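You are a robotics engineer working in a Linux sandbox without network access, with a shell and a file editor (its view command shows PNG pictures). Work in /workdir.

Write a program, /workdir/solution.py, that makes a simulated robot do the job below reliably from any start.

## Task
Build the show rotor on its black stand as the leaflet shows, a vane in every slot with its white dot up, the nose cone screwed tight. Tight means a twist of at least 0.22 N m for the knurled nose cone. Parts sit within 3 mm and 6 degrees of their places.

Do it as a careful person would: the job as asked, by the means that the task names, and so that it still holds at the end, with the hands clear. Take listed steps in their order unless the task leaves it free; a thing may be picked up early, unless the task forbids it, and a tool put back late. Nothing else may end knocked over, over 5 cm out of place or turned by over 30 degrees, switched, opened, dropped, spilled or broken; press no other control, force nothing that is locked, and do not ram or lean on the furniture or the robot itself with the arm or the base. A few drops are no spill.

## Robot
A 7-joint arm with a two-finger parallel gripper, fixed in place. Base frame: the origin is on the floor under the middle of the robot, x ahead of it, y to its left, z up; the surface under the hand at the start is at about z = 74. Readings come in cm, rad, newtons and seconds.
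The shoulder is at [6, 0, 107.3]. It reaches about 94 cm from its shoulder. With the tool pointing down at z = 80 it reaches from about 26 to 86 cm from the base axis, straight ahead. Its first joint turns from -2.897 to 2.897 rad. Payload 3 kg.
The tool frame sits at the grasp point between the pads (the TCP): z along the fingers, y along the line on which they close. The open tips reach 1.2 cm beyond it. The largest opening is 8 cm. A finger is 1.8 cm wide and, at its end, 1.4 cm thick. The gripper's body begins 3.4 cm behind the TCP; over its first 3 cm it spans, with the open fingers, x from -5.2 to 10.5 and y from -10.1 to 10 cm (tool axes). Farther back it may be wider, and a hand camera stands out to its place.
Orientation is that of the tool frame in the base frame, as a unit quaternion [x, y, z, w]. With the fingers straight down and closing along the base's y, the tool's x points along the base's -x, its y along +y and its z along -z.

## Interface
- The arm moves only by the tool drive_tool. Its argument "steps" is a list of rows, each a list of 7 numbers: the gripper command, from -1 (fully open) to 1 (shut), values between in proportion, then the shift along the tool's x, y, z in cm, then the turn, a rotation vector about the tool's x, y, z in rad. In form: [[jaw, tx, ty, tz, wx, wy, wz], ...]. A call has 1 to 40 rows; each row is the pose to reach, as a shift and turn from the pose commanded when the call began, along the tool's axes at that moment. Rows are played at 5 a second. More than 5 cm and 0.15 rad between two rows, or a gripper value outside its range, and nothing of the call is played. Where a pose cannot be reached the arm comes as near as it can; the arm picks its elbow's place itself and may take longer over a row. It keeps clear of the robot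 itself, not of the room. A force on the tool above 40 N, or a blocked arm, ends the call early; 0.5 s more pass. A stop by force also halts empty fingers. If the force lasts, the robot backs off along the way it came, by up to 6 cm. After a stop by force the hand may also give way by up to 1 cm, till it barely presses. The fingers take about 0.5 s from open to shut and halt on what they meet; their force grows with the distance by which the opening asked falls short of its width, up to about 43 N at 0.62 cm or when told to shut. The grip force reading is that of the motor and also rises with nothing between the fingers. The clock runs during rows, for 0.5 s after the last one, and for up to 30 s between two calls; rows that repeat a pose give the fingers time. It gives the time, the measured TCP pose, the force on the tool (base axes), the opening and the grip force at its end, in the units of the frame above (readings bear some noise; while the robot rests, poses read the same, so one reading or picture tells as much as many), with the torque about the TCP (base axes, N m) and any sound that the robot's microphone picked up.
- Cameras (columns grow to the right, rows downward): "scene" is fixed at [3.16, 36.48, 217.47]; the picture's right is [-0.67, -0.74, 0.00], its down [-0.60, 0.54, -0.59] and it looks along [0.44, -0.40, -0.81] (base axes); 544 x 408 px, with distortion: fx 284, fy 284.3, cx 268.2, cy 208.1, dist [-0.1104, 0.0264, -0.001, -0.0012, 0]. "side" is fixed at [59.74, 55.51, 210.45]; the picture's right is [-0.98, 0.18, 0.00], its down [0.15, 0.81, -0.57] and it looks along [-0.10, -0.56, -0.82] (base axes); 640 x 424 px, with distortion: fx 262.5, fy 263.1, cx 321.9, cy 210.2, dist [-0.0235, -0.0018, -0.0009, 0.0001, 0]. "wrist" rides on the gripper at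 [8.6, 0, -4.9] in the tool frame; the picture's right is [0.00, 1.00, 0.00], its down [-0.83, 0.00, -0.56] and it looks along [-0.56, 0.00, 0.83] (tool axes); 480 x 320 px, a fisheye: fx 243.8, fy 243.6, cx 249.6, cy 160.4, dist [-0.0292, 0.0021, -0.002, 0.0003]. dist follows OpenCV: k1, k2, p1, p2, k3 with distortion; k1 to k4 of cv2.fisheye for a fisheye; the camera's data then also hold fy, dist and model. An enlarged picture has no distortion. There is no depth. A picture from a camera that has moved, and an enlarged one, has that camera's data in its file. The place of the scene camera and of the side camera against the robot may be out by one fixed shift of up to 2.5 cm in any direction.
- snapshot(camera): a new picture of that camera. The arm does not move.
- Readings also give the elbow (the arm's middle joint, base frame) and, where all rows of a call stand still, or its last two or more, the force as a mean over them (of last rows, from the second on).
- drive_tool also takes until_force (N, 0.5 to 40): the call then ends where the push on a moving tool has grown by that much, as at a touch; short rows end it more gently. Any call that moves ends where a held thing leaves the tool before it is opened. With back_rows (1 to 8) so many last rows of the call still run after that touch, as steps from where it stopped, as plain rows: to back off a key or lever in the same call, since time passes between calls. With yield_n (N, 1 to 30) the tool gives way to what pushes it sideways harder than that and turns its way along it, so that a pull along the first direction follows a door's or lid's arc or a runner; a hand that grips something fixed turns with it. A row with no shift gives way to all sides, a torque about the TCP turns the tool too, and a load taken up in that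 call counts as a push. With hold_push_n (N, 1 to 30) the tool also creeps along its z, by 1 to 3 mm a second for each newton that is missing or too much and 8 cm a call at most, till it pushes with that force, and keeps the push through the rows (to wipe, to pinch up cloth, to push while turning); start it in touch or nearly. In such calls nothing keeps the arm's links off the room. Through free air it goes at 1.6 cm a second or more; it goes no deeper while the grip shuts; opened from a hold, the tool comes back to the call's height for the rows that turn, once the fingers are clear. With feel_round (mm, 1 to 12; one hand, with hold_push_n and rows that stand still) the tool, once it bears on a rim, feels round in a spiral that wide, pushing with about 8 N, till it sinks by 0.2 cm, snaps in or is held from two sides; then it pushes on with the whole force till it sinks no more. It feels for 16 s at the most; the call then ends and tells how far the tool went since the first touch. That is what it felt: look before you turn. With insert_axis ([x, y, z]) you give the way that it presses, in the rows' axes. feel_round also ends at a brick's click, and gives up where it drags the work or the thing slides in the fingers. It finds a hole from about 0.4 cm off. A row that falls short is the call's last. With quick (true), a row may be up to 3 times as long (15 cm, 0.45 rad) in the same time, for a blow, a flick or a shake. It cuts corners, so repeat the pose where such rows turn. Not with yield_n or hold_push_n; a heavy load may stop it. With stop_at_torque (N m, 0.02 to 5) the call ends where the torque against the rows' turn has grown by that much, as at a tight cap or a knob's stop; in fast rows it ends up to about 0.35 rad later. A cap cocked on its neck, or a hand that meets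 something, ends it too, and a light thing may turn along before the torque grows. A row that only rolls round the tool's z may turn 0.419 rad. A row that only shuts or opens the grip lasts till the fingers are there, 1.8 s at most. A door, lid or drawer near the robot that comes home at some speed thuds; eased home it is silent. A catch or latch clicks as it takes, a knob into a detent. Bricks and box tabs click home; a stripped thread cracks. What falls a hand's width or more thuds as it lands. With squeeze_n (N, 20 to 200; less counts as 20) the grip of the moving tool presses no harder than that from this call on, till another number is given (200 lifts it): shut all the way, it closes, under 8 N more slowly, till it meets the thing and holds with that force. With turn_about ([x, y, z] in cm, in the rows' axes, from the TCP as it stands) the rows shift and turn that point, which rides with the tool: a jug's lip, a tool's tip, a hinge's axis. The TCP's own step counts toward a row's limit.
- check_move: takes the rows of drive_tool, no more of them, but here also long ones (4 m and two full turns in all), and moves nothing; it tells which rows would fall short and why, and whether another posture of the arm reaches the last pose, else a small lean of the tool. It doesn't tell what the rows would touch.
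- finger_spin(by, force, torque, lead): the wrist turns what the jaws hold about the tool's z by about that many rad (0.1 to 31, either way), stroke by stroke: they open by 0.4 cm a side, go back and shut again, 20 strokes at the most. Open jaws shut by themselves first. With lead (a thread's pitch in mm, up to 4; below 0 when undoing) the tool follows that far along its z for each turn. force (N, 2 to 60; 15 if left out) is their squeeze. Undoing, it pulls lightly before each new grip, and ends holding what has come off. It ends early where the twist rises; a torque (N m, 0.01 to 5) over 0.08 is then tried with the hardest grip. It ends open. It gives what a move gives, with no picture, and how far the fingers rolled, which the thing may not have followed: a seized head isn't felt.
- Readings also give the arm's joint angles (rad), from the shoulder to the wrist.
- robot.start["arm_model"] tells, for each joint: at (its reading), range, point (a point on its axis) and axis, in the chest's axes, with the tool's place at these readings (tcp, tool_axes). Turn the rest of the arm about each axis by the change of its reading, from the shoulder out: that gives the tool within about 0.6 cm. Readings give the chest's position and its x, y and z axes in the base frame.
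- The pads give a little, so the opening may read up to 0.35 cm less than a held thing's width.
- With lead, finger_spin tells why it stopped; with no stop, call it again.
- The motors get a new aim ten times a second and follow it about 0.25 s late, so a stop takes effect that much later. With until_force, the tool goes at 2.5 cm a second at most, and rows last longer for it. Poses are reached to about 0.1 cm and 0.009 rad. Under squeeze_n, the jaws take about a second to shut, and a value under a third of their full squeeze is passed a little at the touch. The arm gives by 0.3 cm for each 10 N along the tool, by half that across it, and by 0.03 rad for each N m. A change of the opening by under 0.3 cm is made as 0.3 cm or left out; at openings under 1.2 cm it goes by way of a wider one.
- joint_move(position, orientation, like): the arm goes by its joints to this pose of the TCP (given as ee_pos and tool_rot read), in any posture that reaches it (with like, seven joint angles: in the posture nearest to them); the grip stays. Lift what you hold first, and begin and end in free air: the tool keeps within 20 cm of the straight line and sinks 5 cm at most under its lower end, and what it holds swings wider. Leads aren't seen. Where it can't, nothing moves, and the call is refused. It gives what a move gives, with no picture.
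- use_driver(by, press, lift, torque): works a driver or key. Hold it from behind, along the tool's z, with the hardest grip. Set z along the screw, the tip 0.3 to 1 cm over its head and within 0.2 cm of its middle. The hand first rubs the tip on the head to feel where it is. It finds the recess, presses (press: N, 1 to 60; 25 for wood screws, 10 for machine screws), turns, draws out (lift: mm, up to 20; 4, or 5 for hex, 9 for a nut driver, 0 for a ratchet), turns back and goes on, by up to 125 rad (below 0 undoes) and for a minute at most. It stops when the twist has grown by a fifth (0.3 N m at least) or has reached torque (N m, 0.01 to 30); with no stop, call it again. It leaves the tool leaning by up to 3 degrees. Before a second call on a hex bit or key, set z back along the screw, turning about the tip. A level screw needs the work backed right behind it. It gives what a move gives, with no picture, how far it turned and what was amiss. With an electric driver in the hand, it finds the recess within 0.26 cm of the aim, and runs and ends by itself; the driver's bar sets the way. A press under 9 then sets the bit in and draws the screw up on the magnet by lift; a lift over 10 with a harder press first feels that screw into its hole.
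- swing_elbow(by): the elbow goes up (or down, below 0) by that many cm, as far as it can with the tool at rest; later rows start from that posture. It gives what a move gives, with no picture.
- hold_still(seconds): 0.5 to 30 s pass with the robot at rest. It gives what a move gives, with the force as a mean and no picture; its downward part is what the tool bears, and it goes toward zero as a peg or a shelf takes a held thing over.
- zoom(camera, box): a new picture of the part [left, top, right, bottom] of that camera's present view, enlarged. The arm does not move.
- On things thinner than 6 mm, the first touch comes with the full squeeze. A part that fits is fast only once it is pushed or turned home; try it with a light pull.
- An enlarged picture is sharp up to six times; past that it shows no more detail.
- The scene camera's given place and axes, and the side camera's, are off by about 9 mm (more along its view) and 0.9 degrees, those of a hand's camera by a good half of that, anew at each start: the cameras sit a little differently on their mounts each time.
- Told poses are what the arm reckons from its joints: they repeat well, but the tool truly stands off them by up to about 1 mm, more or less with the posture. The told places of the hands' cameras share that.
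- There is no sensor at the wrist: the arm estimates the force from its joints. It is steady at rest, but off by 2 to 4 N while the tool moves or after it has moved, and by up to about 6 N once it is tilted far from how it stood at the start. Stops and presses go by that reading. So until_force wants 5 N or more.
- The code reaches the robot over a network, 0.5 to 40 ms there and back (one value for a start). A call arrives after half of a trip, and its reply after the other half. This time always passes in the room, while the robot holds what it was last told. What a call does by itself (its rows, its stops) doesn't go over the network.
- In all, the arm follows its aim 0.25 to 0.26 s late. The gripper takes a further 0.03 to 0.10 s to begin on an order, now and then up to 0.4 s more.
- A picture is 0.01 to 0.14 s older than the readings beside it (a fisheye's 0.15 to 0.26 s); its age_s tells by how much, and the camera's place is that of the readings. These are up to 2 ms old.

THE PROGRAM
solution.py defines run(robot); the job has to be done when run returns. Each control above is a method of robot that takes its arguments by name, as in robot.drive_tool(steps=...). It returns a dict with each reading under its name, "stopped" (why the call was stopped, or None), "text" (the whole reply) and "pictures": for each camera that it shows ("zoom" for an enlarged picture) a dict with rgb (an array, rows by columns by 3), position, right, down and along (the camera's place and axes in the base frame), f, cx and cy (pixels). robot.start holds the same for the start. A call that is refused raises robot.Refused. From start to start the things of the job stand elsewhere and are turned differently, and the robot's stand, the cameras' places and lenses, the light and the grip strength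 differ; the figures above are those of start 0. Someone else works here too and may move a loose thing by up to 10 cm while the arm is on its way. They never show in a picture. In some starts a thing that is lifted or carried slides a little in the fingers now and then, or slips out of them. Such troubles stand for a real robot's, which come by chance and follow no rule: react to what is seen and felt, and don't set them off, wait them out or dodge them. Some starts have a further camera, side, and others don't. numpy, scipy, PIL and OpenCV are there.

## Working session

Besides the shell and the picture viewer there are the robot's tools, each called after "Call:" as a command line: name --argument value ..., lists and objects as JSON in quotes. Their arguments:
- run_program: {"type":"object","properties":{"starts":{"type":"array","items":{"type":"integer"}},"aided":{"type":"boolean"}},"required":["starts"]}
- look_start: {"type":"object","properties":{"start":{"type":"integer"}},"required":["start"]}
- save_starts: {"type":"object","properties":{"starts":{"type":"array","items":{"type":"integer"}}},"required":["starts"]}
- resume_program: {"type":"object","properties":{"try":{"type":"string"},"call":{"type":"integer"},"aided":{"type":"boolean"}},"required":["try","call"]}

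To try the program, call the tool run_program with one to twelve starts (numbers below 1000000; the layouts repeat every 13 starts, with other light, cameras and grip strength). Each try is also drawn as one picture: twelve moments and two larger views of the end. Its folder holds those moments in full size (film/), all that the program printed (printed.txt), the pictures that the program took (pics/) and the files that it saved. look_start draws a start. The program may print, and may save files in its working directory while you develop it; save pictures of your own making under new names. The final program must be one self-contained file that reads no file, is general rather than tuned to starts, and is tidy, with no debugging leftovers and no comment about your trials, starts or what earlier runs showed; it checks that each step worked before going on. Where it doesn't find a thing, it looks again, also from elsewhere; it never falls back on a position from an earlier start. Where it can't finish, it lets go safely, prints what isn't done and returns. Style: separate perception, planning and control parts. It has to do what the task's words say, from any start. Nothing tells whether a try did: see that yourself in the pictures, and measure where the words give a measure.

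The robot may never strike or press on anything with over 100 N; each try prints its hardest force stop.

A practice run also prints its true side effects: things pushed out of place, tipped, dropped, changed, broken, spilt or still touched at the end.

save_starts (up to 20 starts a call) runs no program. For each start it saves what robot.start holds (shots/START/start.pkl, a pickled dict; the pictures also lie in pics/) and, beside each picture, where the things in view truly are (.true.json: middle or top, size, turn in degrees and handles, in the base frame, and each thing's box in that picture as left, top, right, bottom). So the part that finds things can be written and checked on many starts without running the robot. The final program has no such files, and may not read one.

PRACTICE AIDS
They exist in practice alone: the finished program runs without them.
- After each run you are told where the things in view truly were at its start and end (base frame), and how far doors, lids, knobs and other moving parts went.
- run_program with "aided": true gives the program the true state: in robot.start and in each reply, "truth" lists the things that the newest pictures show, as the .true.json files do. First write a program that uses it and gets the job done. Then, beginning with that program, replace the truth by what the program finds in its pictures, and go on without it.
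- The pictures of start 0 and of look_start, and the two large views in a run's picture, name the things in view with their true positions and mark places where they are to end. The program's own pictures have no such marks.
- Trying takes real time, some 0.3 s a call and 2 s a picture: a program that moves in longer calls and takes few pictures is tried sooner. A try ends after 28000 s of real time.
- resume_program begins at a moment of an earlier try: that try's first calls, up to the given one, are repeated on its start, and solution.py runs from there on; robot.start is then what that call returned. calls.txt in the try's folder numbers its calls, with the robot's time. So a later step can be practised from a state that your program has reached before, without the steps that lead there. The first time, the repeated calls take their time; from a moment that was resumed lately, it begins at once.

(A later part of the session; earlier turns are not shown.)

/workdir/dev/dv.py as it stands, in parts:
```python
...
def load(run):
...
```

```bash
cd /workdir && cat src/p1_geometry.py src/p2_shapes.py
```

```text
"""Builds the show rotor: disc onto the stand, ten vanes into the disc, locking plate, nose cone.

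Lengths are in cm, angles in rad, poses are 4 x 4 matrices in the base frame. The parts of this file:
geometry, part models, perception (hand camera only), planning, control, and the job itself.
"""
from contextlib import suppress
from dataclasses import dataclass
from functools import cache, cached_property

import cv2
import numpy as np
from scipy import fft, ndimage
from scipy.optimize import least_squares
from scipy.spatial import cKDTree
from scipy.spatial.transform import Rotation

# ======================================================================================================
# Geometry
# ======================================================================================================

X, Y, Z = np.eye(3)


def unit(v):
    v = np.asarray(v, float)
    return v / np.maximum(np.linalg.norm(v, axis=-1, keepdims=True), 1e-12)


def rotation(vector):
    return Rotation.from_rotvec(vector).as_matrix()


def pose(turn=np.eye(3), place=(0, 0, 0)):
    turn, place = np.asarray(turn, float), np.asarray(place, float)
    result = np.zeros(np.broadcast_shapes(turn.shape[:-2], place.shape[:-1]) + (4, 4))
    result[..., :3, :3], result[..., :3, 3], result[..., 3, 3] = turn, place, 1
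    return result


def shift(vector):
    return pose(place=vector)


def spin(axis, angle):
    return pose(rotation(np.multiply.outer(angle, axis)))


def inverse(transform):
    return np.linalg.inv(transform)


def moved(transform, points):
    """Points (n, 3) under one transform, or under each of a batch."""
    return np.asarray(points, float) @ np.swapaxes(transform[..., :3, :3], -1, -2).copy() + transform[..., None, :3, 3]


def point_of(transform, point):
    return moved(transform, [point])[..., 0, :]


def from_twist(twist):
    return pose(rotation(twist[3:]), twist[:3])


def difference(goal, now):
    """Shift and rotation vector, along the base axes, that take one pose to another."""
    turn = Rotation.from_matrix(goal[..., :3, :3] @ np.swapaxes(now[..., :3, :3], -1, -2)).as_rotvec()
    return np.concatenate([goal[..., :3, 3] - now[..., :3, 3], turn], axis=-1)


def nudged(transform, twist):
    """The pose shifted, and turned about its own origin, along the base axes."""
    return pose(rotation(twist[..., 3:]) @ transform[:3, :3], transform[:3, 3] + twist[..., :3])


def apart(a, b):
    """Distance and angle between two poses."""
    gap = difference(a, b)
    return np.linalg.norm(gap[..., :3], axis=-1), np.linalg.norm(gap[..., 3:], axis=-1)


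def between(a, b, fractions):
    return nudged(a, np.outer(fractions, difference(b, a)))


def heading(vector):
    return np.arctan2(vector[..., 1], vector[..., 0])


def level(angle):
    """The horizontal unit vector at this heading."""
    return np.stack([np.cos(angle), np.sin(angle), np.zeros_like(angle)], axis=-1)


def upright(place, yaw=0.0):
    return shift(place) @ spin(Z, yaw)


def lean_of(transform):
    """Angle between a pose's z axis and the vertical."""
    return np.arccos(np.clip(transform[..., 2, 2], -1, 1))


def fingers_down(yaw, pitch=0.0):
    """Tool pose at the origin with the hand camera on the side `yaw`; a positive pitch raises the camera."""
    return spin(Z, yaw) @ spin(X, np.pi) @ spin(Y, pitch)


def spread(*axes):
    """All combinations of the given values, one flat array for each."""
    return [a.ravel() for a in np.meshgrid(*axes, indexing="ij")]


# ======================================================================================================
# Shapes of the parts and of the hand
# ======================================================================================================


def ring(outline, z):
    return np.column_stack([outline, np.full(len(outline), z)])


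def arc(radius, start, end, count):
    return radius * level(np.linspace(start, end, count))[:, :2]


def circle(radius, count=48):
    return arc(radius, 0, 2 * np.pi, count + 1)[:-1]


def mirrored(half):
    """A counter-clockwise outline from its half at positive y, given in the order of x."""
    half = np.array(half, float)
    return np.vstack([half * [1, -1], half[::-1]])


def inset(outline, distance):
    inward = unit(np.roll(outline, -1, 0) - outline)[:, ::-1] * [-1, 1]
    before = np.roll(inward, 1, 0)
    return outline + distance * (inward + before) / (1 + np.sum(inward * before, axis=1, keepdims=True))


def double_d(radius, flat):
    """A circle with two flats along x."""
    end = arc(radius, -np.arcsin(flat / radius), np.arcsin(flat / radius), 16)
    return np.vstack([end, -end])


def lathe(profile, count=48, centre=(0, 0)):
    return [ring(circle(radius, count) + centre, z) for radius, z in profile]


def prism(outline, bottom, top):
    return [ring(outline, bottom), ring(outline, top)]


def block(low, high):
    corners = [(low[0], low[1]), (high[0], low[1]), (high[0], high[1]), (low[0], high[1])]
    return prism(corners, low[2], high[2])


class Shape:
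    """A solid made of lofts. A loft is a stack of counter-clockwise rings with equally many corners."""

    def __init__(self, *lofts, grain=0.25):
        pieces = zip(*(self._mesh(np.array(loft)) for loft in lofts))
        self.edges, self.sides, self.triangles, self.normals, self.signs = map(np.concatenate, pieces)
        corners = self.edges[:, 0]
        self.middle = (corners.min(axis=0) + corners.max(axis=0)) / 2
        self.radius = np.linalg.norm(corners - self.middle, axis=1).max()
        self.cloud = self.surface(grain)

    @staticmethod
    def _mesh(rings):
        """Edges with the normals of their two sides; triangles with normal and sign (-1 cuts a cap out)."""
        ahead = np.roll(rings, -1, axis=1)
        a, b, c, d = rings[:-1], ahead[:-1], ahead[1:], rings[1:]
        walls = unit(np.cross(c - a, d - b))
        centres = np.broadcast_to(rings[[0, -1]].mean(axis=1, keepdims=True), (2, *rings.shape[1:]))
        fans = np.cross(rings[[0, -1]] - centres, ahead[[0, -1]] - centres)
        facing = np.broadcast_to(unit(fans.sum(axis=1, keepdims=True)), fans.shape)
        caps = facing * np.array([-1, 1])[:, None, None]
        layers = np.concatenate([caps[:1], walls, caps[1:]])

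        def rows(*groups):
            return np.concatenate([np.stack(group, axis=2).reshape(-1, len(group), 3) for group in groups])

        return (rows((a, d), (rings, ahead)), rows((walls, np.roll(walls, 1, axis=1)), (layers[:-1], layers[1:])),
                rows((a, b, c), (a, c, d), (centres, rings[[0, -1]], ahead[[0, -1]])),
                np.concatenate([walls, walls, caps]).reshape(-1, 3),
                np.r_[np.ones(2 * walls[..., 0].size), np.sign(np.sum(fans * facing, axis=2)).ravel()])

    @cache
    def surface(self, grain):
        """Points all over the surface, about `grain` apart."""
        a, b, c = self.triangles.transpose(1, 0, 2)
        counts = (np.linalg.norm(np.cross(b - a, c - a), axis=1) * 2 / grain ** 2).astype(int) + 1
        mix = np.random.default_rng(0).dirichlet([0.7] * 3, counts.sum())
        points = np.vstack([self.edges[:, 0], np.einsum("nk,nkj->nj", mix, np.repeat(self.triangles, counts, 0))])
        return points[np.unique(np.round(points / grain), axis=0, return_index=True)[1]]

    def hides(self, points, eye):
        """Which of the points lie behind this solid; points and eye are in its own frame."""
        rays, axis = unit(points - eye), self.middle - eye
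        near = np.linalg.norm(np.cross(rays, axis), axis=1) < self.radius
        front = np.sum((eye - self.triangles[:, 0]) * self.normals, axis=1) > 0
        corners = self.triangles[front] - eye
        planes = np.cross(np.roll(corners, 1, axis=1), np.roll(corners, 2, axis=1))
        volume = np.sum(corners[:, 0] * planes[:, 0], axis=1)
        planes = (planes * np.sign(volume)[:, None, None]).astype(np.float32)
        u, v, w = rays[near].astype(np.float32) @ planes.transpose(1, 2, 0)
        ray, triangle = np.nonzero((u > 0) & (v > 0) & (w > 0))
        depth = np.abs(volume[triangle]) / (u[ray, triangle] + v[ray, triangle] + w[ray, triangle])
        before = depth < np.linalg.norm(points[near] - eye, axis=1)[ray] - 0.03
        hidden = np.zeros(len(points), bool)
        hidden[near] = np.bincount(ray, self.signs[front][triangle] * before, near.sum()) > 0.5
        return hidden

    def outline(self, eye, gap):
        """Points, `gap` apart, on the contours and creases that the eye sees, and the edges' directions."""
        seen = np.sum((eye - self.edges.mean(axis=1))[:, None] * self.sides, axis=2) > 0
        crease = np.sum(self.sides[:, 0] * self.sides[:, 1], axis=1) < 0.8
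        edges = self.edges[(seen[:, 0] != seen[:, 1]) | (seen.any(axis=1) & crease)]
        spans = edges[:, 1] - edges[:, 0]
        lengths = np.linalg.norm(spans, axis=1)
        ends = np.cumsum(lengths)
        marks = np.arange(gap / 2, ends[-1], gap)
        index = np.searchsorted(ends, marks)
        directions = spans[index] / lengths[index, None]
        points = edges[index, 1] - directions * (ends[index] - marks)[:, None]
        visible = ~self.hides(points, eye)
        return points[visible], directions[visible]


SLOTS = 10
FLANGE_TOP, SHAFT_TOP, STUD_TOP = 5.0, 9.13, 10.53
SLOT_RADIUS, SLOT_FLOOR, DISC_TOP, HUB_TOP = 3.293, 0.3, 2.1, 4.3
PLATFORM_END, VANE_LENGTH, VANE_HEIGHT, DOT = 1.605, 6.41, 2.4, np.array([0.405, 0, 2.4])
PLATE_TOP = 2.05


def stand_shapes():
    """The stand, and those parts of it that show its turn. Origin on the table; the shaft's flats run along x."""
    body = lathe([(6.2, 0), (6.2, 0.85), (6.05, 1), (2, 1), (2, 4.45), (3, 4.45), (3, 4.93), (2.93, FLANGE_TOP)], 64)
    shaft = prism(double_d(0.8, 0.65), FLANGE_TOP, SHAFT_TOP - 0.13) + [ring(double_d(0.67, 0.52), SHAFT_TOP)]
    stud = lathe([(0.398, SHAFT_TOP), (0.398, STUD_TOP - 0.1), (0.3, STUD_TOP)], 20)
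    screws = [lathe([(0.475, 1), (0.32, 1.2), (0.18, 1.2)], 16, at) for at in arc(5.04, np.pi / 4, 7 * np.pi / 4, 4)]
    return Shape(body, shaft, stud, *screws), Shape(shaft, *screws)


def disc_shape():
    """Origin at the bottom; the bore's flats run along x, where a slot is too."""
    pitch, neck = 2 * np.pi / SLOTS, np.arcsin(0.372 / 4.5)
    tooth = np.vstack([[(4.086, -0.372), (SLOT_RADIUS, -0.588), (SLOT_RADIUS, 0.588), (4.086, 0.372)],
                       arc(4.5, neck, pitch - neck, 5)])
    rim = moved(spin(Z, pitch * np.arange(SLOTS)), ring(tooth, 0)).reshape(-1, 3)[:, :2]
    body = prism(rim, SLOT_FLOOR, DISC_TOP - 0.08) + [ring(inset(rim, 0.08), DISC_TOP)]
    hub = moved(spin(Z, -np.pi * 15 / 32), np.vstack(lathe([(1.9, DISC_TOP), (1.9, 4.2), (1.8, HUB_TOP)], 32)))
    bore = [ring(double_d(0.923, 0.777), HUB_TOP)] + prism(double_d(0.823, 0.677), HUB_TOP - 0.1, DISC_TOP + 0.01)
    return Shape(lathe([(4.5, 0), (4.5, SLOT_FLOOR)], 60), body, [*hub.reshape(3, 32, 3), *bore])


def blade_twist(x):
    share = np.clip((x - PLATFORM_END) / (VANE_LENGTH - PLATFORM_END), 0, 1)
    return -0.014 + 0.119 * share + 0.552 * share ** 2


def vane_shape():
    """Origin at the bottom of the root's inner face; x runs along the blade and the dot is on top."""
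    root = prism(mirrored([(0, 0.552), (0.718, 0.322), (1.239, 0.322)]), 0, VANE_HEIGHT)
    platform = block((1.239, -0.983, 0), (PLATFORM_END, 0.983, VANE_HEIGHT))
    chord = np.array([0.003, 0.03, 0.09, 0.18, 0.3, 0.45, 0.6, 0.75, 0.9, 1])[::-1]
    profile = 1.4845 * np.sqrt(chord) + np.polyval([-0.5075, 1.4215, -1.758, -0.63, 0], chord)
    blade = []
    for s in np.linspace(0, 1, 9):
        half, camber = (0.397 - 0.127 * s) * profile + 0.005, 0.62 * chord * (1 - chord) - 0.099
        section = np.column_stack([np.zeros(20), np.r_[camber + half, (camber - half)[::-1]],
                                   2.29 * (0.5 - np.r_[chord, chord[::-1]])])
        x = PLATFORM_END + (VANE_LENGTH - PLATFORM_END) * s
        blade.append(moved(shift((x, 0, 1.19)) @ spin(X, blade_twist(x)), section))
    dot = lathe([(0.281, VANE_HEIGHT), (0.281, VANE_HEIGHT + 0.005)], 16, DOT[:2])
    return Shape(root, platform, blade, dot, grain=0.15)


(STAND, STAND_MARKS), DISC, VANE = stand_shapes(), disc_shape(), vane_shape()
PLATE = Shape(lathe([(4.4, 0), (4.4, 0.34), (4.37, 0.37), (2.4, 0.37), (2.4, 2.01), (2.36, PLATE_TOP),
                     (0.5, PLATE_TOP), (0.465, 2.02), (0.465, 1.63)], 64))
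CONE = Shape(lathe([(2.04, 0), (2.04, 1.2)] + [(2 * (1 - s ** 2.17) ** 0.475, 1.24 + 2.96 * s)
                                               for s in np.sin(np.linspace(0, 1.48, 12))], 40))
HOLDER = Shape(block((-3.87, -9.2, 0), (3.87, 9.2, 0.38)), block((1.7, -9, 0.38), (3.8, 9, 1.36)), grain=0.35)
LEAFLET = Shape([block((0, -21, 0), (19.4, 21, 0))[0], block((13.1, -21, 26.6), (13.3, 21, 0))[0]], grain=0.8)

# The hand as boxes (low corner, high corner) in the tool frame. The finger is the one at positive y,
# measured from its pad; the gripper's body, a box beside it, camera, bracket and wrist follow.
FINGER_BOXES = np.array([[(-0.9, 0, -0.7), (0.9, 1.45, 1.2)],
                         [(-1.0, 0, -1.6), (1.0, 2.0, -0.7)],
                         [(-1.1, 0, -3.5), (1.1, 2.7, -1.6)]])
BODY_BOXES = np.array([[(-2.1, -10.1, -11), (2.1, 10.1, -3.4)],
                       [(-5.2, -1.6, -9), (-2, 1.6, -4.4)],
                       [(7.7, -1.4, -9), (11.3, 1.4, -4.8)],
                       [(2, -1.4, -11), (8.5, 1.4, -6.8)],
                       [(-4.6, -9.2, -16), (4.6, 4.6, -11)],
                       [(-6, -6, -30), (6, 6, -16)]])


def hand_boxes(width):
    finger = FINGER_BOXES + Y * width / 2
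    return np.concatenate([finger, -finger[:, ::-1] * [1, 1, 0] + finger * Z, BODY_BOXES])
```

```bash
cd /workdir && cat src/p4_finding.py; cat dev/hooks.py; tail -50 solution.py
```

```text
# ======================================================================================================
# Perception: finding the things on the table
# ======================================================================================================


@dataclass(eq=False)
class Thing:
    shape: Shape
    pose: np.ndarray
    measured: bool = False

    @property
    def middle(self):
        return point_of(self.pose, self.shape.middle)

    @property
    def cloud(self):
        return moved(self.pose, self.shape.cloud)


def resting(shape, poses, height):
    """The poses raised or lowered until the shape's lowest point is at this height."""
    lowest = moved(poses, shape.edges[:, 0])[..., 2].min(axis=-1)
    return shift(np.multiply.outer(height - lowest, Z)) @ poses


def blueness(view):
    """+1 where the picture has a vane's blue, -1 where it clearly has not."""
    red, _, blue = np.moveaxis(view.blurred(1) / view.lens.cast, 2, 0)
    return np.clip(((blue - red) / (blue + red + 12) - 0.17) / 0.08, -1, 1)


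def paleness(view):
    """+1 where the picture is much lighter than the table, -1 where it is not."""
    light = view.blurred(1).max(axis=2)
    return np.clip((light / np.percentile(light, 40) - 1.4) / 0.2, -1, 1)


def glint(view):
    """How much brighter than their surroundings and than the table small spots are, like the cone's highlight."""
    light, cm = np.log(view.blurred(1).mean(axis=2) + 10), view.focal / 50
    around = cv2.morphologyEx(light, cv2.MORPH_OPEN, cv2.getStructuringElement(cv2.MORPH_ELLIPSE, [int(4.5 * cm) | 1] * 2))
    return np.clip(cv2.GaussianBlur(light - np.maximum(around, np.median(light)), (0, 0), 0.6 * cm), 1e-3, 0.7)


def dot_evidence(view, vane, others=()):
    """+1 if the view shows the white dot where a vane at this pose has it, -1 if it shows none there, else 0."""
    spots = moved(vane, DOT + ring(np.vstack([circle(0.12, 4), [(0.45, 0), (0.6, 0), (-0.33, 0.3), (-0.33, -0.3)]]), 0))
    if unit(view.eye - spots[0]) @ vane[:3, 2] < 0.25 or not unscreened(view, spots, others).all():
        return 0
    dot, around = np.median(sample(view.blurred(1), view.project(spots)[None])[0, :, 0].reshape(2, 4), axis=1)
    return 1 if dot > 1.1 * around + 12 else -int(around < 200)


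class Ground:
    """A level square of cells round a point, onto which pictures are laid."""

    def __init__(self, centre, reach, cell):
        self.centre, self.cell, self.half = np.asarray(centre, float), cell, int(reach / cell)
        steps = np.arange(-self.half, self.half + 1) * cell
        self.points = self.centre + np.stack(np.meshgrid(steps, steps, [0], indexing="ij"), axis=-1)[:, :, 0]

    def shadows(self, clouds, eye):
        """For each cloud, the cells in front of which the eye sees it."""
        x, y, z = np.moveaxis(clouds - eye.astype(np.float32), 2, 0)
        start = ((eye - self.centre) / self.cell).tolist()
        stretch = -start[2] / np.minimum(z, -0.1)
        i, j = (np.clip(ray * stretch + (begin + self.half + 1.5), 0, 2 * self.half + 2).astype(int)
                for ray, begin in zip((x, y), start))
        masks = np.zeros((len(clouds), 2 * self.half + 3, 2 * self.half + 3), np.uint8)
        masks[np.arange(len(clouds))[:, None], i, j] = 1
        return masks[:, 1:-1, 1:-1]

    def outline_of(self, thing, eye):
        """The cells that a thing covers, with a little to spare."""
        mask = self.shadows(thing.cloud[None], eye)[0]
        size = int((2.5 if thing.shape is LEAFLET else 0.5) / self.cell) | 1
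        mask = cv2.morphologyEx(mask, cv2.MORPH_CLOSE, np.ones((size + 2, size + 2)))
        return cv2.dilate(mask, np.ones((3, 3))) > 0

    def lay(self, view, image):
        """The picture's values at the cells, and which cells it shows."""
        return sample(image, view.project(self.points)), view.shows(self.points)

    def evidence(self, views, colour, others):
        """One map of a colour for each view; 0 where the view shows nothing, or one of the other things."""
        maps = []
        for view in views:
            values, shown = self.lay(view, colour(view))
            for other in others:
                shown &= ~self.outline_of(other, view.eye)
            maps.append((values * shown).astype(np.float32))
        return np.array(maps)

    def peaks(self, values, apart_by, count):
        """The places of the highest values, and those values."""
        tops = np.argwhere((values == ndimage.maximum_filter(values, int(2 * apart_by / self.cell) + 1)) & (values > 0))
        tops = tops[np.argsort(-values[tuple(tops.T)])[:count]]
        return self.points[tuple(tops.T)], values[tuple(tops.T)]


def slide(shape, poses, views, colour, others, centre, reach, cell):
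    """Slides each pose, which stands at the centre, to where its silhouette covers most of a colour and
    leaves least round it. Gives the poses, best first, and the best one's balance (1 if it is all that colour)."""
    stencil = Ground(centre, 1.5 * shape.radius, cell)
    ground = Ground(centre, 1.5 * shape.radius + reach, cell)
    views = [view for view in views if view.shows(ground.points[::4, ::4]).any()]
    if not views:
        return poses, 0.0
    clouds, maps = moved(poses, shape.surface(0.7 * cell)).astype(np.float32), ground.evidence(views, colour, others)
    spectrum, masks, padded = 0, [], [fft.next_fast_len(len(maps[0]), True)] * 2
    for view, evidence in zip(views, maps):
        masks.append(np.array([cv2.morphologyEx(mask, cv2.MORPH_CLOSE, np.ones((3, 3)))
                               for mask in stencil.shadows(clouds, view.eye)], np.float32))
        stencils = 1.5 * masks[-1] - 0.5 * np.array([cv2.dilate(mask, np.ones((5, 5))) for mask in masks[-1]])
        spectrum += fft.rfft2(evidence, padded) * fft.rfft2(stencils, padded).conj()
    steps = 2 * (ground.half - stencil.half) + 1
    scores = fft.irfft2(spectrum, padded)[:, :steps, :steps]
    flat = scores.reshape(len(poses), -1)
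    corners = np.column_stack(np.unravel_index(flat.argmax(axis=1), scores.shape[1:]))
    order = np.argsort(-flat.max(axis=1))
    (i, j), size = corners[order[0]], 2 * stencil.half + 1
    covered = maps[:, i:i + size, j:j + size] * np.array([mask[order[0]] for mask in masks])
    slid = shift(ring((corners - ground.half + stencil.half) * cell, 0)) @ poses
    return slid[order], covered.sum() / (np.abs(covered).sum() + 2 / cell ** 2)


def glints(views, centre, reach, others):
    """Likely places of the cone, on the centre's level, and how bright its highlight is at each."""
    ground = Ground(centre + 3.2 * Z, reach, 0.3)
    maps = ground.evidence(views, glint, others)
    places, brightness = ground.peaks(ndimage.gaussian_filter(mean_seen(maps), 2), 3, 5)
    return places - 3.2 * Z, brightness


def mean_seen(maps):
    """The mean of some maps of evidence over those that show each cell."""
    return np.maximum(maps, 0).sum(axis=0) / np.maximum(np.sum(maps != 0, axis=0), 2)


def ring_votes(rings, views, centre, reach, others):
    """Likely places, on the centre's level, of a thing with these level rings (radius, height)."""
    votes = 0
    for radius, height in rings:
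        ground = Ground(centre + height * Z, reach, 0.3)
        offsets = Ground(np.zeros(3), radius + 1, 0.3).points
        band = np.exp(-0.5 * ((np.linalg.norm(offsets, axis=2) - radius) / 0.25) ** 2)
        kernels = level(2 * heading(offsets)) * (band / band.sum())[..., None]
        trend = 0
        for view in views:
            colours, shown = ground.lay(view, view.blurred(1))
            for other in others:
                shown &= ~ground.outline_of(other, view.eye)
            trend += doubled_normals(*np.gradient(colours, axis=(0, 1)), 8) * shown[..., None]
        votes += sum(cv2.filter2D(trend[..., k], -1, kernels[..., k]) for k in (0, 1))
    return ground.peaks(votes, 2, 5)[0] - height * Z


RINGS = {STAND: [(6.15, 0.9), (3, FLANGE_TOP)], DISC: [(4.5, DISC_TOP), (1.85, HUB_TOP)],
         PLATE: [(4.3, 0.2), (2.37, PLATE_TOP)]}
ON_TABLE = (0.5, 0.5, 0.05, 0.003, 0.003, 0.2)
NEARLY_LEVEL = (0.5, 0.5, 0.1, 0.01, 0.01, 0.2)
ON_STAND = (0.05, 0.05, 0.05, 0.002, 0.002, 0.02)
IN_HAND = (0.2, 0.2, 0.2, 0.05, 0.05, 0.05)
ANYHOW = (0.5, 0.5, 0.5, 0.2, 0.2, 0.2)
SURE = {DISC: 0.5, VANE: 0.5, PLATE: 0.45, CONE: 0.4}
TURNED_OVER = shift(VANE_HEIGHT * Z) @ spin(X, np.pi)


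class Scene:
    """What is known to be on the table. `rotor` holds the stand and the parts that are mounted on it; `doubts`
    holds the places where a close look did not show what was expected."""

    def __init__(self):
        self.table = 74.0
        self.rotor, self.loose, self.furniture, self.doubts = [], [], [], []

    @property
    def stand(self):
        return self.rotor[0]

    @property
    def things(self):
        return self.rotor + self.loose + self.furniture

    def besides(self, thing):
        return [other for other in self.things if other is not thing]

    def on_table(self, point):
        return np.array([point[0], point[1], self.table])

    def screens(self, thing=None):
        """The things whose place in a picture says nothing about a vane's colour."""
        return [other for other in self.besides(thing) if other.shape not in (HOLDER, STAND)]

    def doubt(self, thing):
        return 0.15 * sum(np.linalg.norm((place - thing.middle)[:2]) < 2.5 for place in self.doubts)

    def find_round(self, shape, views, centre, reach):
        """The best place for a round thing near the centre, and its support."""
        others, best = [other for other in self.things if other.shape is not HOLDER], (None, 0)
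        if shape is CONE:
            places, merits = glints(views, self.on_table(centre), reach, self.things)
        else:
            places, merits = ring_votes(RINGS[shape], views, self.on_table(centre), reach, others), np.zeros(5)
        for place, merit in zip(places, merits):
            near = [view for view in views if view.shows(place[None])[0]]
            for guess in scan(shape, near, upright(place), 1.2, np.pi / SLOTS * (shape is DISC), count=2) if near else ():
                found, support = fit(shape, near, guess, ON_TABLE, COARSE, others)
                thing = Thing(shape, found)
                best = best_of([best, (thing, support + merit - self.doubt(thing))])
        return best

    def find_pale(self, shape, views, yaws, cell):
        """The best place for a holder or the leaflet in the work area, and its balance of colour."""
        found, reach = upright(self.on_table(self.stand.middle)), 42
        for turns in (yaws, np.radians(np.arange(-9, 10, 3))):
            poses, balance = slide(shape, found @ spin(Z, turns), views, paleness, self.furniture, found[:3, 3], reach, cell)
            found, reach = poses[0], 6
        turns = [found, found @ spin(Z, np.pi)] if shape is HOLDER else [found]
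        fits = [fit(shape, views, turn, ON_TABLE, (0.6, 0.4) + COARSE, self.furniture) for turn in turns]
        return Thing(shape, best_of(fits)[0]), balance

    def match_vane(self, views, place, rolls, cell, known=None):
        """Poses of a vane near the place, best first, and the balance of colour."""
        centre = self.on_table(place) + 1.1 * Z
        yaws, rolls = spread(np.radians(np.arange(0, 360, 12)), np.radians(rolls))
        poses = resting(VANE, shift(centre) @ spin(Z, yaws) @ spin(X, rolls) @ shift(-VANE.middle), self.table)
        return slide(VANE, poses, views, blueness, self.screens(known), centre, 3, cell)

    def find_vanes(self, views, centre, reach, count):
        """Adds the likeliest vanes near the centre to the loose things."""
        ground, balances = Ground(self.on_table(centre) + 1.1 * Z, reach, 0.4), {}
        maps = ground.evidence(views, blueness, self.screens())
        while sum(balance > 0.3 for balance in balances.values()) < count and len(balances) < count + 4:
            places, strength = ground.peaks(ndimage.gaussian_filter(mean_seen(maps), 3), 3, 1)
            if not len(places) or strength[0] < 0.06:
                break
            poses, balance = self.match_vane(views, places[0], (0, 25, -25, 90, -90), 0.25)
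            vane = Thing(VANE, poses[0])
            maps *= ~np.array([ground.outline_of(vane, view.eye) for view in views])
            maps *= np.linalg.norm(ground.points - places[0], axis=2) > 1
            self.loose.append(vane)
            balances[vane] = balance - 2 * self.doubt(vane)
        for rank, vane in enumerate(sorted(balances, key=balances.get, reverse=True)):
            if rank >= count or balances[vane] < -0.2:
                self.loose.remove(vane)

    def find_furniture(self, views):
        self.furniture = []
        away = heading(self.stand.middle - np.mean([view.eye for view in views], axis=0))
        searches = [(LEAFLET, away + np.radians(np.arange(-100, 101, 10)), 1.0)]
        for shape, yaws, cell in searches + 2 * [(HOLDER, np.radians(np.arange(0, 180, 10)), 0.5)]:
            thing, balance = self.find_pale(shape, views, yaws, cell)
            if balance > 0.1:
                self.furniture.append(thing)

    def find_parts(self, views, wanted):
        """Looks afresh for the loose parts; `wanted` lists their shapes."""
        self.loose = []
        self.find_vanes(views, self.stand.middle, 55, wanted.count(VANE))
        for shape in (PLATE, DISC, CONE):
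            if shape in wanted:
                thing, support = self.find_round(shape, views, self.stand.middle, 55)
                if support > 0.3:
                    self.loose.append(thing)

    def near(self, thing, reach):
        """The other things that may stand before this one in a picture from close by."""
        return [other for other in self.besides(thing) if other.shape not in (HOLDER, LEAFLET)
                and np.linalg.norm(other.middle - thing.middle) < reach + other.shape.radius]

    def guesses(self, thing, view, others):
        """Poses that a loose thing may have in a close view, the likeliest first."""
        shape = thing.shape
        turn = {VANE: 0.2, DISC: np.pi / SLOTS}.get(shape, 0)
        yield from scan(shape, [view], thing.pose, 1.2, turn, others, count=1 if shape is VANE else 3)
        if shape is VANE:
            poses, balance = self.match_vane([view], thing.middle, np.arange(-75, 91, 15), 0.15, thing)
            for guess in distinct(poses, 3 * (balance > 0.3)):
                yield from (scan(VANE, [view], turned, 0.4, 0.1, others)[0] for turned in (guess, guess @ TURNED_OVER))
        else:
            yield from scan(shape, [view], thing.pose, 0.6, turn, others, count=3)

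    def inspect(self, thing, view):
        """Measures a loose thing in a close view; tells whether it is about where it was thought to be."""
        others, freedom = self.near(thing, 8), ANYHOW if thing.shape is VANE else NEARLY_LEVEL
        found, support = identify(thing.shape, view, self.guesses(thing, view, others), freedom, others)
        if support < SURE[thing.shape]:
            return False
        if thing.shape is DISC:
            found, _ = best_of([fit(DISC, [view], found @ spin(Z, 2 * np.pi * k / SLOTS), freedom, FINE[-2:], others)
                                for k in range(SLOTS // 2)])
        thing.pose, thing.measured = found, True
        return True


def distinct(poses, count):
    """The first few poses that are turned clearly apart."""
    chosen = []
    while len(poses) and len(chosen) < count:
        chosen.append(poses[0])
        poses = poses[apart(poses, poses[0])[1] > 0.4]
    return chosen


def identify(shape, view, guesses, freedom, others, best=(None, 0)):
    """The pose that the view bears out best, found from the guesses, and its support. A vane's dot decides
    which way up it is."""
    for guess in guesses:
        if best[1] > WELL_SUPPORTED:
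            break
        best = best_of([fit(shape, [view], guess, freedom, COARSE + FINE, others), best])
    found, support = refit(shape, [view], *best, freedom, others)
    if shape is VANE and dot_evidence(view, found @ TURNED_OVER, others) > dot_evidence(view, found, others):
        return fit(VANE, [view], found @ TURNED_OVER, IN_HAND, FINE, others)
    return found, support


def mostly_hidden(shape, supposed, view, others):
    return len(seen_edges(shape, supposed, view, 0.2, others)[0]) < 0.35 * len(seen_edges(shape, supposed, view, 0.2, ())[0])


def measure_held(shape, view, expected, others):
    """The pose of the part in the fingers, or None if the view does not show it there. It may be at one of the
    expected poses, or have slid and turned between the pads."""
    def guesses():
        pads = view.tool[:3, [2, 0, 1]].T
        for guess in expected:
            yield from scan(shape, [view], guess, 0.8, 0.2, others, pads)
            yield from scan(shape, [view], guess, 0.6, 0.25 * (shape is not CONE), others)
        for angle in (0, 0.35, -0.35, 0.7, -0.7, 1.1, -1.1):
            turned = view.tool @ spin(Y, angle) @ inverse(view.tool) @ expected[0]
            yield from scan(shape, [view], shift(-0.5 * Z) @ turned, 1.5, 0.2, others, pads)

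    if mostly_hidden(shape, expected[0], view, others):
        return expected[0]
    found, support = fit(shape, [view], expected[0], IN_HAND, COARSE[2:] + FINE, others)
    as_expected = np.less(apart(found, expected[0]), (0.25, 0.07)).all() and support > SURE[shape]
    found, support = identify(shape, view, guesses(), ANYHOW, others, (found, support + 0.1 * as_expected))
    return found if support > SURE[shape] else None


def sits_on(seat, shape, view, others):
    """The pose of a mounted part if the view shows it on its seat, else None. A vane hangs a little."""
    guess = seat @ shift(1.7 * X) @ spin(Y, 0.1 * (shape is VANE)) @ shift(-1.7 * X)
    found, support = identify(shape, view, (), IN_HAND, others, fit(shape, [view], guess, IN_HAND, COARSE[2:] + FINE, others))
    distance = np.linalg.norm(point_of(found, shape.middle) - point_of(guess, shape.middle))
    return found if support > SURE[shape] and distance < 0.4 and lean_of(found) < 0.3 else None


import pickle, time, sys, traceback
np.set_printoptions(precision=3,suppress=True,linewidth=170)
LOG=[]; FITS=[]; SCENES=[]; TAG=['']
def show(T): return ' '.join(['%.2f'%v for v in T[:3,3]]+['%.1f'%v for v in np.degrees(Rotation.from_matrix(T[:3,:3]).as_euler('xyz'))])
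SHORT={STAND:'stand',DISC:'disc',VANE:'vane',PLATE:'plate',CONE:'cone',HOLDER:'holder',LEAFLET:'leaflet'}
_vi=View.__init__
def _view(self,picture,lens,place,width):
    _vi(self,picture,lens,place,width); self.no=len(LOG); pic=dict(picture); pic['rgb']=cv2.imencode('.png',pic['rgb'])[1]
    LOG.append(dict(pic=pic,place=np.array(place),width=width,tag=TAG[0])); SCENES.append([(SHORT[t.shape],t.pose.copy(),'r' if t in JOB[0].scene.rotor else 'h' if t is JOB[0].held else 'l') for t in JOB[0].scene.things])
View.__init__=_view
JOB=[None]; _ji=Job.__init__
def _job(self,robot): _ji(self,robot); JOB[0]=self
Job.__init__=_job
OUT=open('dev.txt','w')
def say(m): OUT.write(f"[{JOB[0].arm.reply.get('t',0):.0f}] {m}\n"); OUT.flush()
def _wrap(cls,name,fmt,pre=None):
    f=getattr(cls,name)
    def g(self,*a,**k):
        if pre:
            m=pre(self,a,k)
            if m: say(m)
        r=f(self,*a,**k); m=fmt and fmt(self,r,a,k)
        if m: say(m)
        return r
    setattr(cls,name,g)
_fit=fit
def fit(shape,views,guess,freedom,slacks,others=()):
    r=_fit(shape,views,guess,freedom,slacks,others); FITS.append((SHORT[shape],[v.no for v in views],guess,r[0],r[1],freedom)); return r
def last(name):
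    s=[f[4] for f in FITS if f[0]==name and f[1]==[len(LOG)-1]]
    return '' if not s else '%.2f'%s[0] if len(s)==1 else '%.2f>%.2f(%d)'%(s[0],max(s),len(s))
def tag(t):
    def pre(s,a,k): TAG[0]=t
    return pre
_si=Setback.__init__
def _setback(self,*a): _si(self,*a); say(f'!! #{len(LOG)-1} {a[0]} <{" ".join(f.name for f in traceback.extract_stack()[-5:-1] if f.name!="g")}> '+(last(SHORT[JOB[0].held.shape]) if JOB[0].held else ''))
Setback.__init__=_setback
_wrap(Job,'overview',None,tag('survey')); _wrap(Job,'calibrate',lambda s,r,a,k:'cal '+show(s.scene.stand.pose),tag('cal'))
_wrap(Job,'find_stand',None,tag('first')); _wrap(Job,'pick',None,tag('pick'))
_wrap(Job,'survey',lambda s,r,a,k:f'survey #{len(LOG)-1} '+' '.join(f'{SHORT[t.shape][0]}({t.middle[0]:.0f},{t.middle[1]:.0f})' for t in s.scene.loose+s.scene.furniture))
_so=sits_on
def sits_on(seat,shape,view,others):
    r=_so(seat,shape,view,others); say(f' #{view.no} MOUNTED {len(others)} '+(show(inverse(seat)@r) if r is not None else 'NO')+f' sup {last(SHORT[shape])}'); return r
_wrap(Arm,'screw',lambda s,r,a,k:f'  screw {s.reply["stopped"]} rolled {s.reply.get("fingers rolled")} z {s.tool[2,3]} {[k for k in s.reply if "sound" in k or "hear" in k]}')
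_wrap(Job,'set_down',None,lambda s,a,k:' set down')
_wrap(Job,'plan_grasp',lambda s,r,a,k:(r is None and f'  no grasp {SHORT[a[0].shape]} {show(a[0].pose)}') or (len(a)>2 and r.cost>1.5 and f'  grasp cost {r.cost:.1f}'))
_sw=Arm.swing
def _swing(self,goal,joints):
    try: return _sw(self,goal,joints)
    except self.robot.Refused as e: say(f'  REFUSED {str(e)[:150]} from {self.joints.round(2)} to {joints.round(2)}'); raise
Arm.swing=_swing
_wrap(Scene,'inspect',lambda s,r,a,k:f' #{a[1].no} inspect {SHORT[a[0].shape]} {r} {show(a[0].pose)} sup {last(SHORT[a[0].shape])}')
_wrap(Job,'check_grip',lambda s,r,a,k:f' #{r.no} grip {show(inverse(s.grip)@spin(X,np.pi))} w {s.arm.width} sup {last(SHORT[s.held.shape])} z {s.held.pose[2,3]-s.scene.table:.2f}')
_wrap(Job,'line_up',lambda s,r,a,k:f'  lined up: base {FITS[-1][4]:.2f} corr {difference(r[0],s.arm.aim).round(2)} q {s.arm.joints.round(1)}')
_wrap(Arm,'line',lambda s,r,a,k:(not r) and f'  line {str(s.reply["stopped"])[:50]} off {difference(s.tool,a[-1]).round(2)} F {s.force} T {s.reply["torque"]} q {s.joints.round(2)}')
_wrap(Arm,'swing',lambda s,r,a,k:(not r) and f'  swing {s.reply["stopped"]} off {difference(s.tool,a[0]).round(2)} q {s.joints.round(2)} like {a[1].round(2)}')
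_run=run
def run(robot):
    try: _run(robot)
    finally:
        job=JOB[0]
        pickle.dump(dict(log=LOG,fits=FITS,scenes=SCENES,mount=job.lens.mount,cast=job.lens.cast,table=job.scene.table,start={k:v for k,v in robot.start.items() if k!='pictures'},things=[(SHORT[t.shape],t.pose) for t in job.scene.things]),open('log.pkl','wb'))
import numpy as np
def yaw(r):
    c=[t for t in r.get('truth',[]) if 'cone' in t['name']]
    return (c[0]['yaw'],c[0]['centre'][2]) if c else None
def run(robot):
    print({k:v for k,v in robot.start.items() if k not in('pictures','truth','arm_model','text')})
    def tq(j,n=5):
        rs=[robot.drive_tool(steps=[[j,0,0,0,0,0,0]]) for _ in range(n)]
        return rs[-1],np.array([r['torque'][2] for r in rs])
    r,t=tq(-0.3,10); print('open',t,yaw(r),r.keys())
    for stroke in range(3):
        r=robot.drive_tool(steps=[[1,0,0,0,0,0,0]]*4); r,t=tq(1); print('shut',r['width'],r['gripper_force'],'%.2f'%t.mean(),yaw(r),r['ee_pos'])
        out=[]
        for k in range(8):
            robot.drive_tool(steps=[[1,0,0,0,0,0,0.05],[1,0,0,0,0,0,0.1],[1,0,0,0,0,0,0.1]]); r,t=tq(1,4)
            out.append('%.0f:%.2f:%s'%(np.degrees(r['joint angles'][6]),t.mean(),yaw(r)))
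        print(*out,r['ee_pos'],r['width'])
        robot.drive_tool(steps=[[-0.3,0,0,0,0,0,0]]*3); r,t=tq(-0.3); print('open %.2f'%t.mean(),yaw(r))
        robot.drive_tool(steps=[[-0.3,0,0,0,0,0,-0.2*k] for k in range(1,5)])
```

```bash
cd /workdir && for s in 14 15 16 18 19 20 21 22 23 24 25; do echo "== $s"; grep -h "screw" runs/015_start$s/dev.txt | cut -c1-200 | head -12; done; sed -n 325,345p runs/015_start22/calls.txt | cut -c1-250; cat runs/016*/printed.txt | cut -c1-900
```

```text
== 14
[591]   screw None rolled 18.5 z 85.93 []
[656]   screw None rolled 15.708 z 85.7 []
[729]   screw None rolled 15.708 z 86.52 []
[769]   screw the grip shut on nothing rolled 4.363 z 89.27 []
[771]   screw the jaws are shut, and hold nothing rolled 0.0 z 89.27 []
[773]   screw the jaws are shut, and hold nothing rolled 0.0 z 89.27 []
[775]   screw the jaws are shut, and hold nothing rolled 0.0 z 89.28 []
[777]   screw the jaws are shut, and hold nothing rolled 0.0 z 89.28 []
== 15
[604]   screw None rolled 19.199 z 85.75 []
[674]   screw the twist at the wrist rose to the torque asked for rolled 14.87 z 85.44 []
[715]   screw the twist at the wrist rose to the torque asked for rolled 1.641 z 85.58 []
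== 16
[617]   screw None rolled 17.453 z 85.61 []
[681]   screw None rolled 15.708 z 85.36 []
[752]   screw None rolled 11.798 z 85.96 []
[826]   screw None rolled 8.203 z 87.07 []
[852]   screw the force on the tool passed its limit at 40 N (the readings are from after the stop); the commanded pose is now the measured one rolled 1.047 z 89.27 []
[855]   screw the jaws are shut, and hold nothing rolled 0.0 z 89.27 []
[857]   screw the jaws are shut, and hold nothing rolled 0.0 z 89.27 []
[859]   screw the jaws are shut, and hold nothing rolled 0.0 z 89.27 []
== 18
[748]   screw None rolled 17.977 z 85.82 []
[812]   screw None rolled 15.708 z 85.53 []
[877]   screw None rolled 6.231 z 85.63 []
[911]   screw the twist at the wrist rose to the torque asked for rolled 1.065 z 85.76 []
[925]   screw the twist at the wrist rose to the torque asked for rolled 0.297 z 85.44 []
== 19
[565]   screw None rolled 18.326 z 85.82 []
[626]   screw None rolled 15.708 z 85.53 []
[685]   screw the twist at the wrist rose to the torque asked for rolled 6.37 z 86.01 []
[693]   screw the force on the tool passed its limit at 40 N (the readings are from after the stop); the commanded pose is now the measured one rolled 1.501 z 85.6 []
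[713]   screw the twist at the wrist rose to the torque asked for rolled 0.192 z 85.59 []
[733]   screw None rolled 3.002 z 85.6 []
[759]   screw the force on the tool passed its limit at 40 N (the readings are from after the stop); the commanded pose is now the measured one rolled 3.368 z 85.74 []
[812]   screw the twist at the wrist rose to the torque asked for rolled 4.765 z 86.06 []
== 20
[828]   screw None rolled 19.199 z 85.67 []
[899]   screw the twist at the wrist rose to the torque asked for rolled 14.975 z 85.25 []
[924]   screw the twist at the wrist rose to the torque asked for rolled 1.798 z 85.27 []
== 21
[538]   screw None rolled 18.151 z 86.05 []
[601]   screw None rolled 15.708 z 85.82 []
[670]   screw the twist at the wrist rose to the torque asked for rolled 9.355 z 86.16 []
[682]   screw None rolled 3.002 z 85.67 []
[723]   screw the twist at the wrist rose to the torque asked for rolled 5.166 z 85.99 []
[749]   screw the twist at the wrist rose to the torque asked for rolled 1.588 z 85.63 []
== 22
[550]   screw None rolled 18.151 z 85.73 []
[613]   screw None rolled 15.708 z 85.53 []
[680]   screw None rolled 9.948 z 85.81 []
[720]   screw the twist at the wrist rose to the torque asked for rolled 4.032 z 85.97 []
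[751]   screw None rolled 3.002 z 85.51 []
[822]   screw None rolled 13.806 z 86.25 []
[898]   screw the force on the tool passed its limit at 40 N (the readings are from after the stop); the commanded pose is now the measured one rolled 11.222 z 89.25 []
[900]   screw the jaws are shut, and hold nothing rolled 0.0 z 89.25 []
== 23
[1061]   screw None rolled 18.151 z 85.85 []
[1124]   screw None rolled 15.708 z 85.66 []
[1160]   screw the twist at the wrist rose to the torque asked for rolled 3.211 z 85.65 []
[1186]   screw None rolled 3.002 z 85.68 []
[1199]   screw the twist at the wrist rose to the torque asked for rolled 0.017 z 85.67 []
[1211]   screw the twist at the wrist rose to the torque asked for rolled 0.017 z 85.67 []
== 24
[593]   screw None rolled 16.406 z 86.15 []
[656]   screw None rolled 16.232 z 85.76 []
[693]   screw the twist at the wrist rose to the torque asked for rolled 3.194 z 85.87 []
[709]   screw the twist at the wrist rose to the torque asked for rolled 0.716 z 85.49 []
== 25
[771]   screw None rolled 17.977 z 86.3 []
[834]   screw None rolled 15.708 z 86.03 []
[855]   screw the twist at the wrist rose to the torque asked for rolled 0.035 z 86.04 []
[870]   screw the twist at the wrist rose to the torque asked for rolled 0.541 z 85.48 []
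325 478.1 s drive_tool
326 478.2 s zoom
327 480.2 s joint_move
328 480.2 s zoom
329 482.1 s drive_tool
330 482.1 s zoom
331 484.3 s drive_tool
332 484.3 s zoom
333 549.6 s finger_spin
334 612.6 s finger_spin
335 680.1 s finger_spin
336 720.4 s finger_spin
337 721.5 s drive_tool
338 751.1 s finger_spin
339 822.0 s finger_spin
340 898.1 s finger_spin
341 900.2 s finger_spin
342 901.5 s drive_tool
343 902.7 s drive_tool
344 905.5 s joint_move
345 905.5 s zoom
{'stopped': None, 't': 612.6, 'ee_pos': [62.46, 0.92, 85.54], 'tool_rot': [0.935, 0.353, 0.006, 0.001], 'force': [-0.8, 0.1, -0.4], 'mean force': [-0.86, -0.03, -0.29], 'torque': [-0.26, -0.13, 0.1], 'width': 6.01, 'gripper_force': 0.0, 'joint angles': [0.714, 0.494, -0.688, 2.154, 0.525, 0.649, 2.075], 'elbow': [24.99, 9.5, 132.11], 'chest position': [0.01, -0.02, 107.29], 'chest axes': [[1.0, 0.0, 0.0], [0.0, 1.0, 0.0], [0.0, 0.0, 1.0]], 'fingers rolled': 15.708, 'strokes': 6}
open [0.09 0.09 0.09 0.09 0.09 0.09 0.09 0.09 0.09 0.09] (159.0, 85.9) dict_keys(['stopped', 'text', 't', 'ee_pos', 'tool_rot', 'force', 'mean force', 'torque', 'width', 'gripper_force', 'joint angles', 'elbow', "joints allow a turn about the tool's z of", 'chest position', 'chest axes', 'truth', 'pictures'])
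shut 3.89 29.4 0.06 (159.0, 85.9) [62.47, 0.91, 85.55]
119:0.06:(155.0, 85.9) 119:0.27:(150.0, 85.9) 118:0.34:(148.0, 85.9) 118:0.20:(146.0, 85.9) 118:0.17:(146.0, 85.9) 118:0.17:(146.0, 85.9) 118:0.19:(146.0, 85.9) 118:0.17:(146.0, 85.9) [62.39, 0.9, 85.57] 3.94
open 0.10 (146.0, 85.9)
shut 3.92 30.0 0.03 (146.0, 85.9) [62.48, 0.89, 85.55]
79:0.10:(146.0, 85.9) 84:0.24:(145.0, 85.9) 90:0.24:(144.0, 85.9) 96:0.15:(143.0, 85.9) 102:-0.04:(143.0, 85.9) 107:0.13:(143.0, 85.9) 113:0.23:(143.0, 85.9) 118:0.40:(143.0, 85.9) [62.48, 0.96, 85.57] 3.92
open 0.13 (143.0, 85.9)
shut 3.94 30.3 -0.06 (143.0, 85.9) [62.48, 0.93, 85.56]
79:0.15:(143.0, 85.9) 84:0.28:(143.0, 85.9) 90:0.17:(142.0, 85.9) 95:0.21:(142.0, 85.9) 101:0.03:(142.0, 85.9) 107:-0.09:(142.0, 85.9) 113:0.18:(142.0, 85.9) 118:0.45:(142.0, 85.9) [62.51, 0.97, 85.58] 3.89
open 0.14 (142.0, 85.9)
```

```bash
cd /workdir; ls shots/0 shots/0/pics; python3 -c "
import json
d=json.load(open('shots/0/pics/000_wrist.true.json'))
print(type(d)); 
for t in (d if isinstance(d,list) else d.get('things',d)): print(t)
" | cut -c1-400 | head -30
```

```text
shots/0:
pics
start.pkl

shots/0/pics:
000_scene.json
000_scene.png
000_scene.true.json
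000_side.json
000_side.png
000_side.true.json
000_wrist.json
000_wrist.png
000_wrist.true.json
<class 'dict'>
{'name': 'slotted rotor disc', 'centre': [52.8, 42.8, 76.1], 'size': [8.9, 8.9, 4.3], 'yaw': 79.0, 'tilt': 0, 'foot_top_z': [74.0, 78.3], 'box': [467, 79, 499, 126]}
{'name': 'locking plate', 'centre': [46.1, 1.4, 75.0], 'size': [8.6, 8.6, 2.1], 'yaw': 176.0, 'tilt': 0, 'foot_top_z': [74.0, 76.1], 'box': [318, 4, 378, 64]}
{'name': 'rotor vane', 'centre': [55.4, 51.0, 75.2], 'size': [6.4, 2.0, 2.4], 'yaw': -1.0, 'tilt': 1, 'foot_top_z': [73.9, 76.4], 'box': [487, 103, 504, 132]}
{'name': 'rotor vane', 'centre': [76.4, 50.9, 75.2], 'size': [6.4, 2.0, 2.4], 'yaw': -6.0, 'tilt': 1, 'foot_top_z': [73.9, 76.4], 'box': [462, 169, 476, 190]}
{'name': 'rotor vane', 'centre': [62.2, 22.0, 75.2], 'size': [6.4, 2.0, 2.4], 'yaw': 161.0, 'tilt': 1, 'foot_top_z': [73.9, 76.4], 'box': [409, 116, 434, 148]}
{'name': 'rotor vane', 'centre': [59.0, 31.3, 75.2], 'size': [6.4, 2.0, 2.4], 'yaw': -36.0, 'tilt': 1, 'foot_top_z': [73.9, 76.4], 'box': [441, 106, 466, 134]}
{'name': 'rotor vane', 'centre': [34.6, 23.0, 75.2], 'size': [6.4, 2.0, 2.4], 'yaw': 130.0, 'tilt': 1, 'foot_top_z': [73.9, 76.4], 'box': [427, -17, 473, 30]}
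{'name': 'rotor vane', 'centre': [54.0, 24.2, 75.2], 'size': [6.4, 2.0, 2.4], 'yaw': -154.0, 'tilt': 1, 'foot_top_z': [73.9, 76.4], 'box': [430, 80, 448, 115]}
{'name': 'rotor vane', 'centre': [64.8, 10.5, 75.2], 'size': [6.4, 2.0, 2.4], 'yaw': -146.0, 'tilt': 1, 'foot_top_z': [73.9, 76.4], 'box': [367, 125, 385, 156]}
{'name': 'rotor vane', 'centre': [58.3, -12.1, 75.2], 'size': [6.4, 2.0, 2.4], 'yaw': -147.0, 'tilt': 1, 'foot_top_z': [73.9, 76.4], 'box': [248, 83, 276, 121]}
{'name': 'rotor vane', 'centre': [56.4, -4.0, 75.2], 'size': [6.4, 2.0, 2.4], 'yaw': -26.0, 'tilt': 1, 'foot_top_z': [73.9, 76.4], 'box': [297, 72, 329, 109]}
{'name': 'rotor vane', 'centre': [45.0, 12.2, 75.2], 'size': [6.4, 2.0, 2.4], 'yaw': 133.0, 'tilt': 1, 'foot_top_z': [73.9, 76.4], 'box': [383, 21, 427, 62]}
{'name': 'knurled nose cone', 'centre': [87.6, -8.5, 76.1], 'size': [4.0, 4.0, 4.2], 'yaw': 46.0, 'tilt': 0, 'foot_top_z': [74.0, 78.2], 'box': [264, 212, 281, 235]}
{'name': 'vane holder', 'centre': [67.4, -4.0, 74.7], 'size': [18.4, 7.8, 1.4], 'yaw': -90.0, 'tilt': 0, 'foot_top_z': [74.0, 75.4], 'box': [254, 126, 353, 166]}
```

```bash
cd /workdir && cat > solution.py <<'EOF'
import numpy as np
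def yaw(r):
    c=[t for t in r.get('truth',[]) if 'cone' in t['name']]
    return c[0]['yaw'] if c else None
def run(robot):
    def go(j,z=0,w=0,n=1):
        return robot.drive_tool(steps=[[j,0,0,z*k/n,0,0,w*k/n] for k in range(1,n+1)]+[[j,0,0,z,0,0,w]])
    r=go(-0.4,0,-2.0,8)
    out=[]
    for k in range(16):
        r=go(-0.4,0,0.05); out.append('%.0f:%.2f'%(np.degrees(r['joint angles'][6]),r['torque'][2]))
    print('open',*out,yaw(r))
    r=go(-0.4,0,-0.8,4)
    r=go(-0.4,r['ee_pos'][2]-85.1,0,2); print(r['ee_pos'],r['force'])
    for stroke in range(2):
        r=robot.drive_tool(steps=[[1,0,0,0,0,0,0]]*4); print('shut',r['width'],r['gripper_force'],r['torque'],yaw(r),r['ee_pos'],r['force'])
        out=[]
        for k in range(16):
            r=go(1,0,0.05)
            out.append('%.0f:%.2f:%.2f:%s'%(np.degrees(r['joint angles'][6]),r['torque'][2],r['width'],yaw(r)))
        print(*out,r['ee_pos'],r['force'])
        r=robot.drive_tool(steps=[[-0.4,0,0,0,0,0,0]]*3); print('open',r['torque'],yaw(r))
        r=go(-0.4,0,-0.8,4)
EOF
```

```text
(no output)
```

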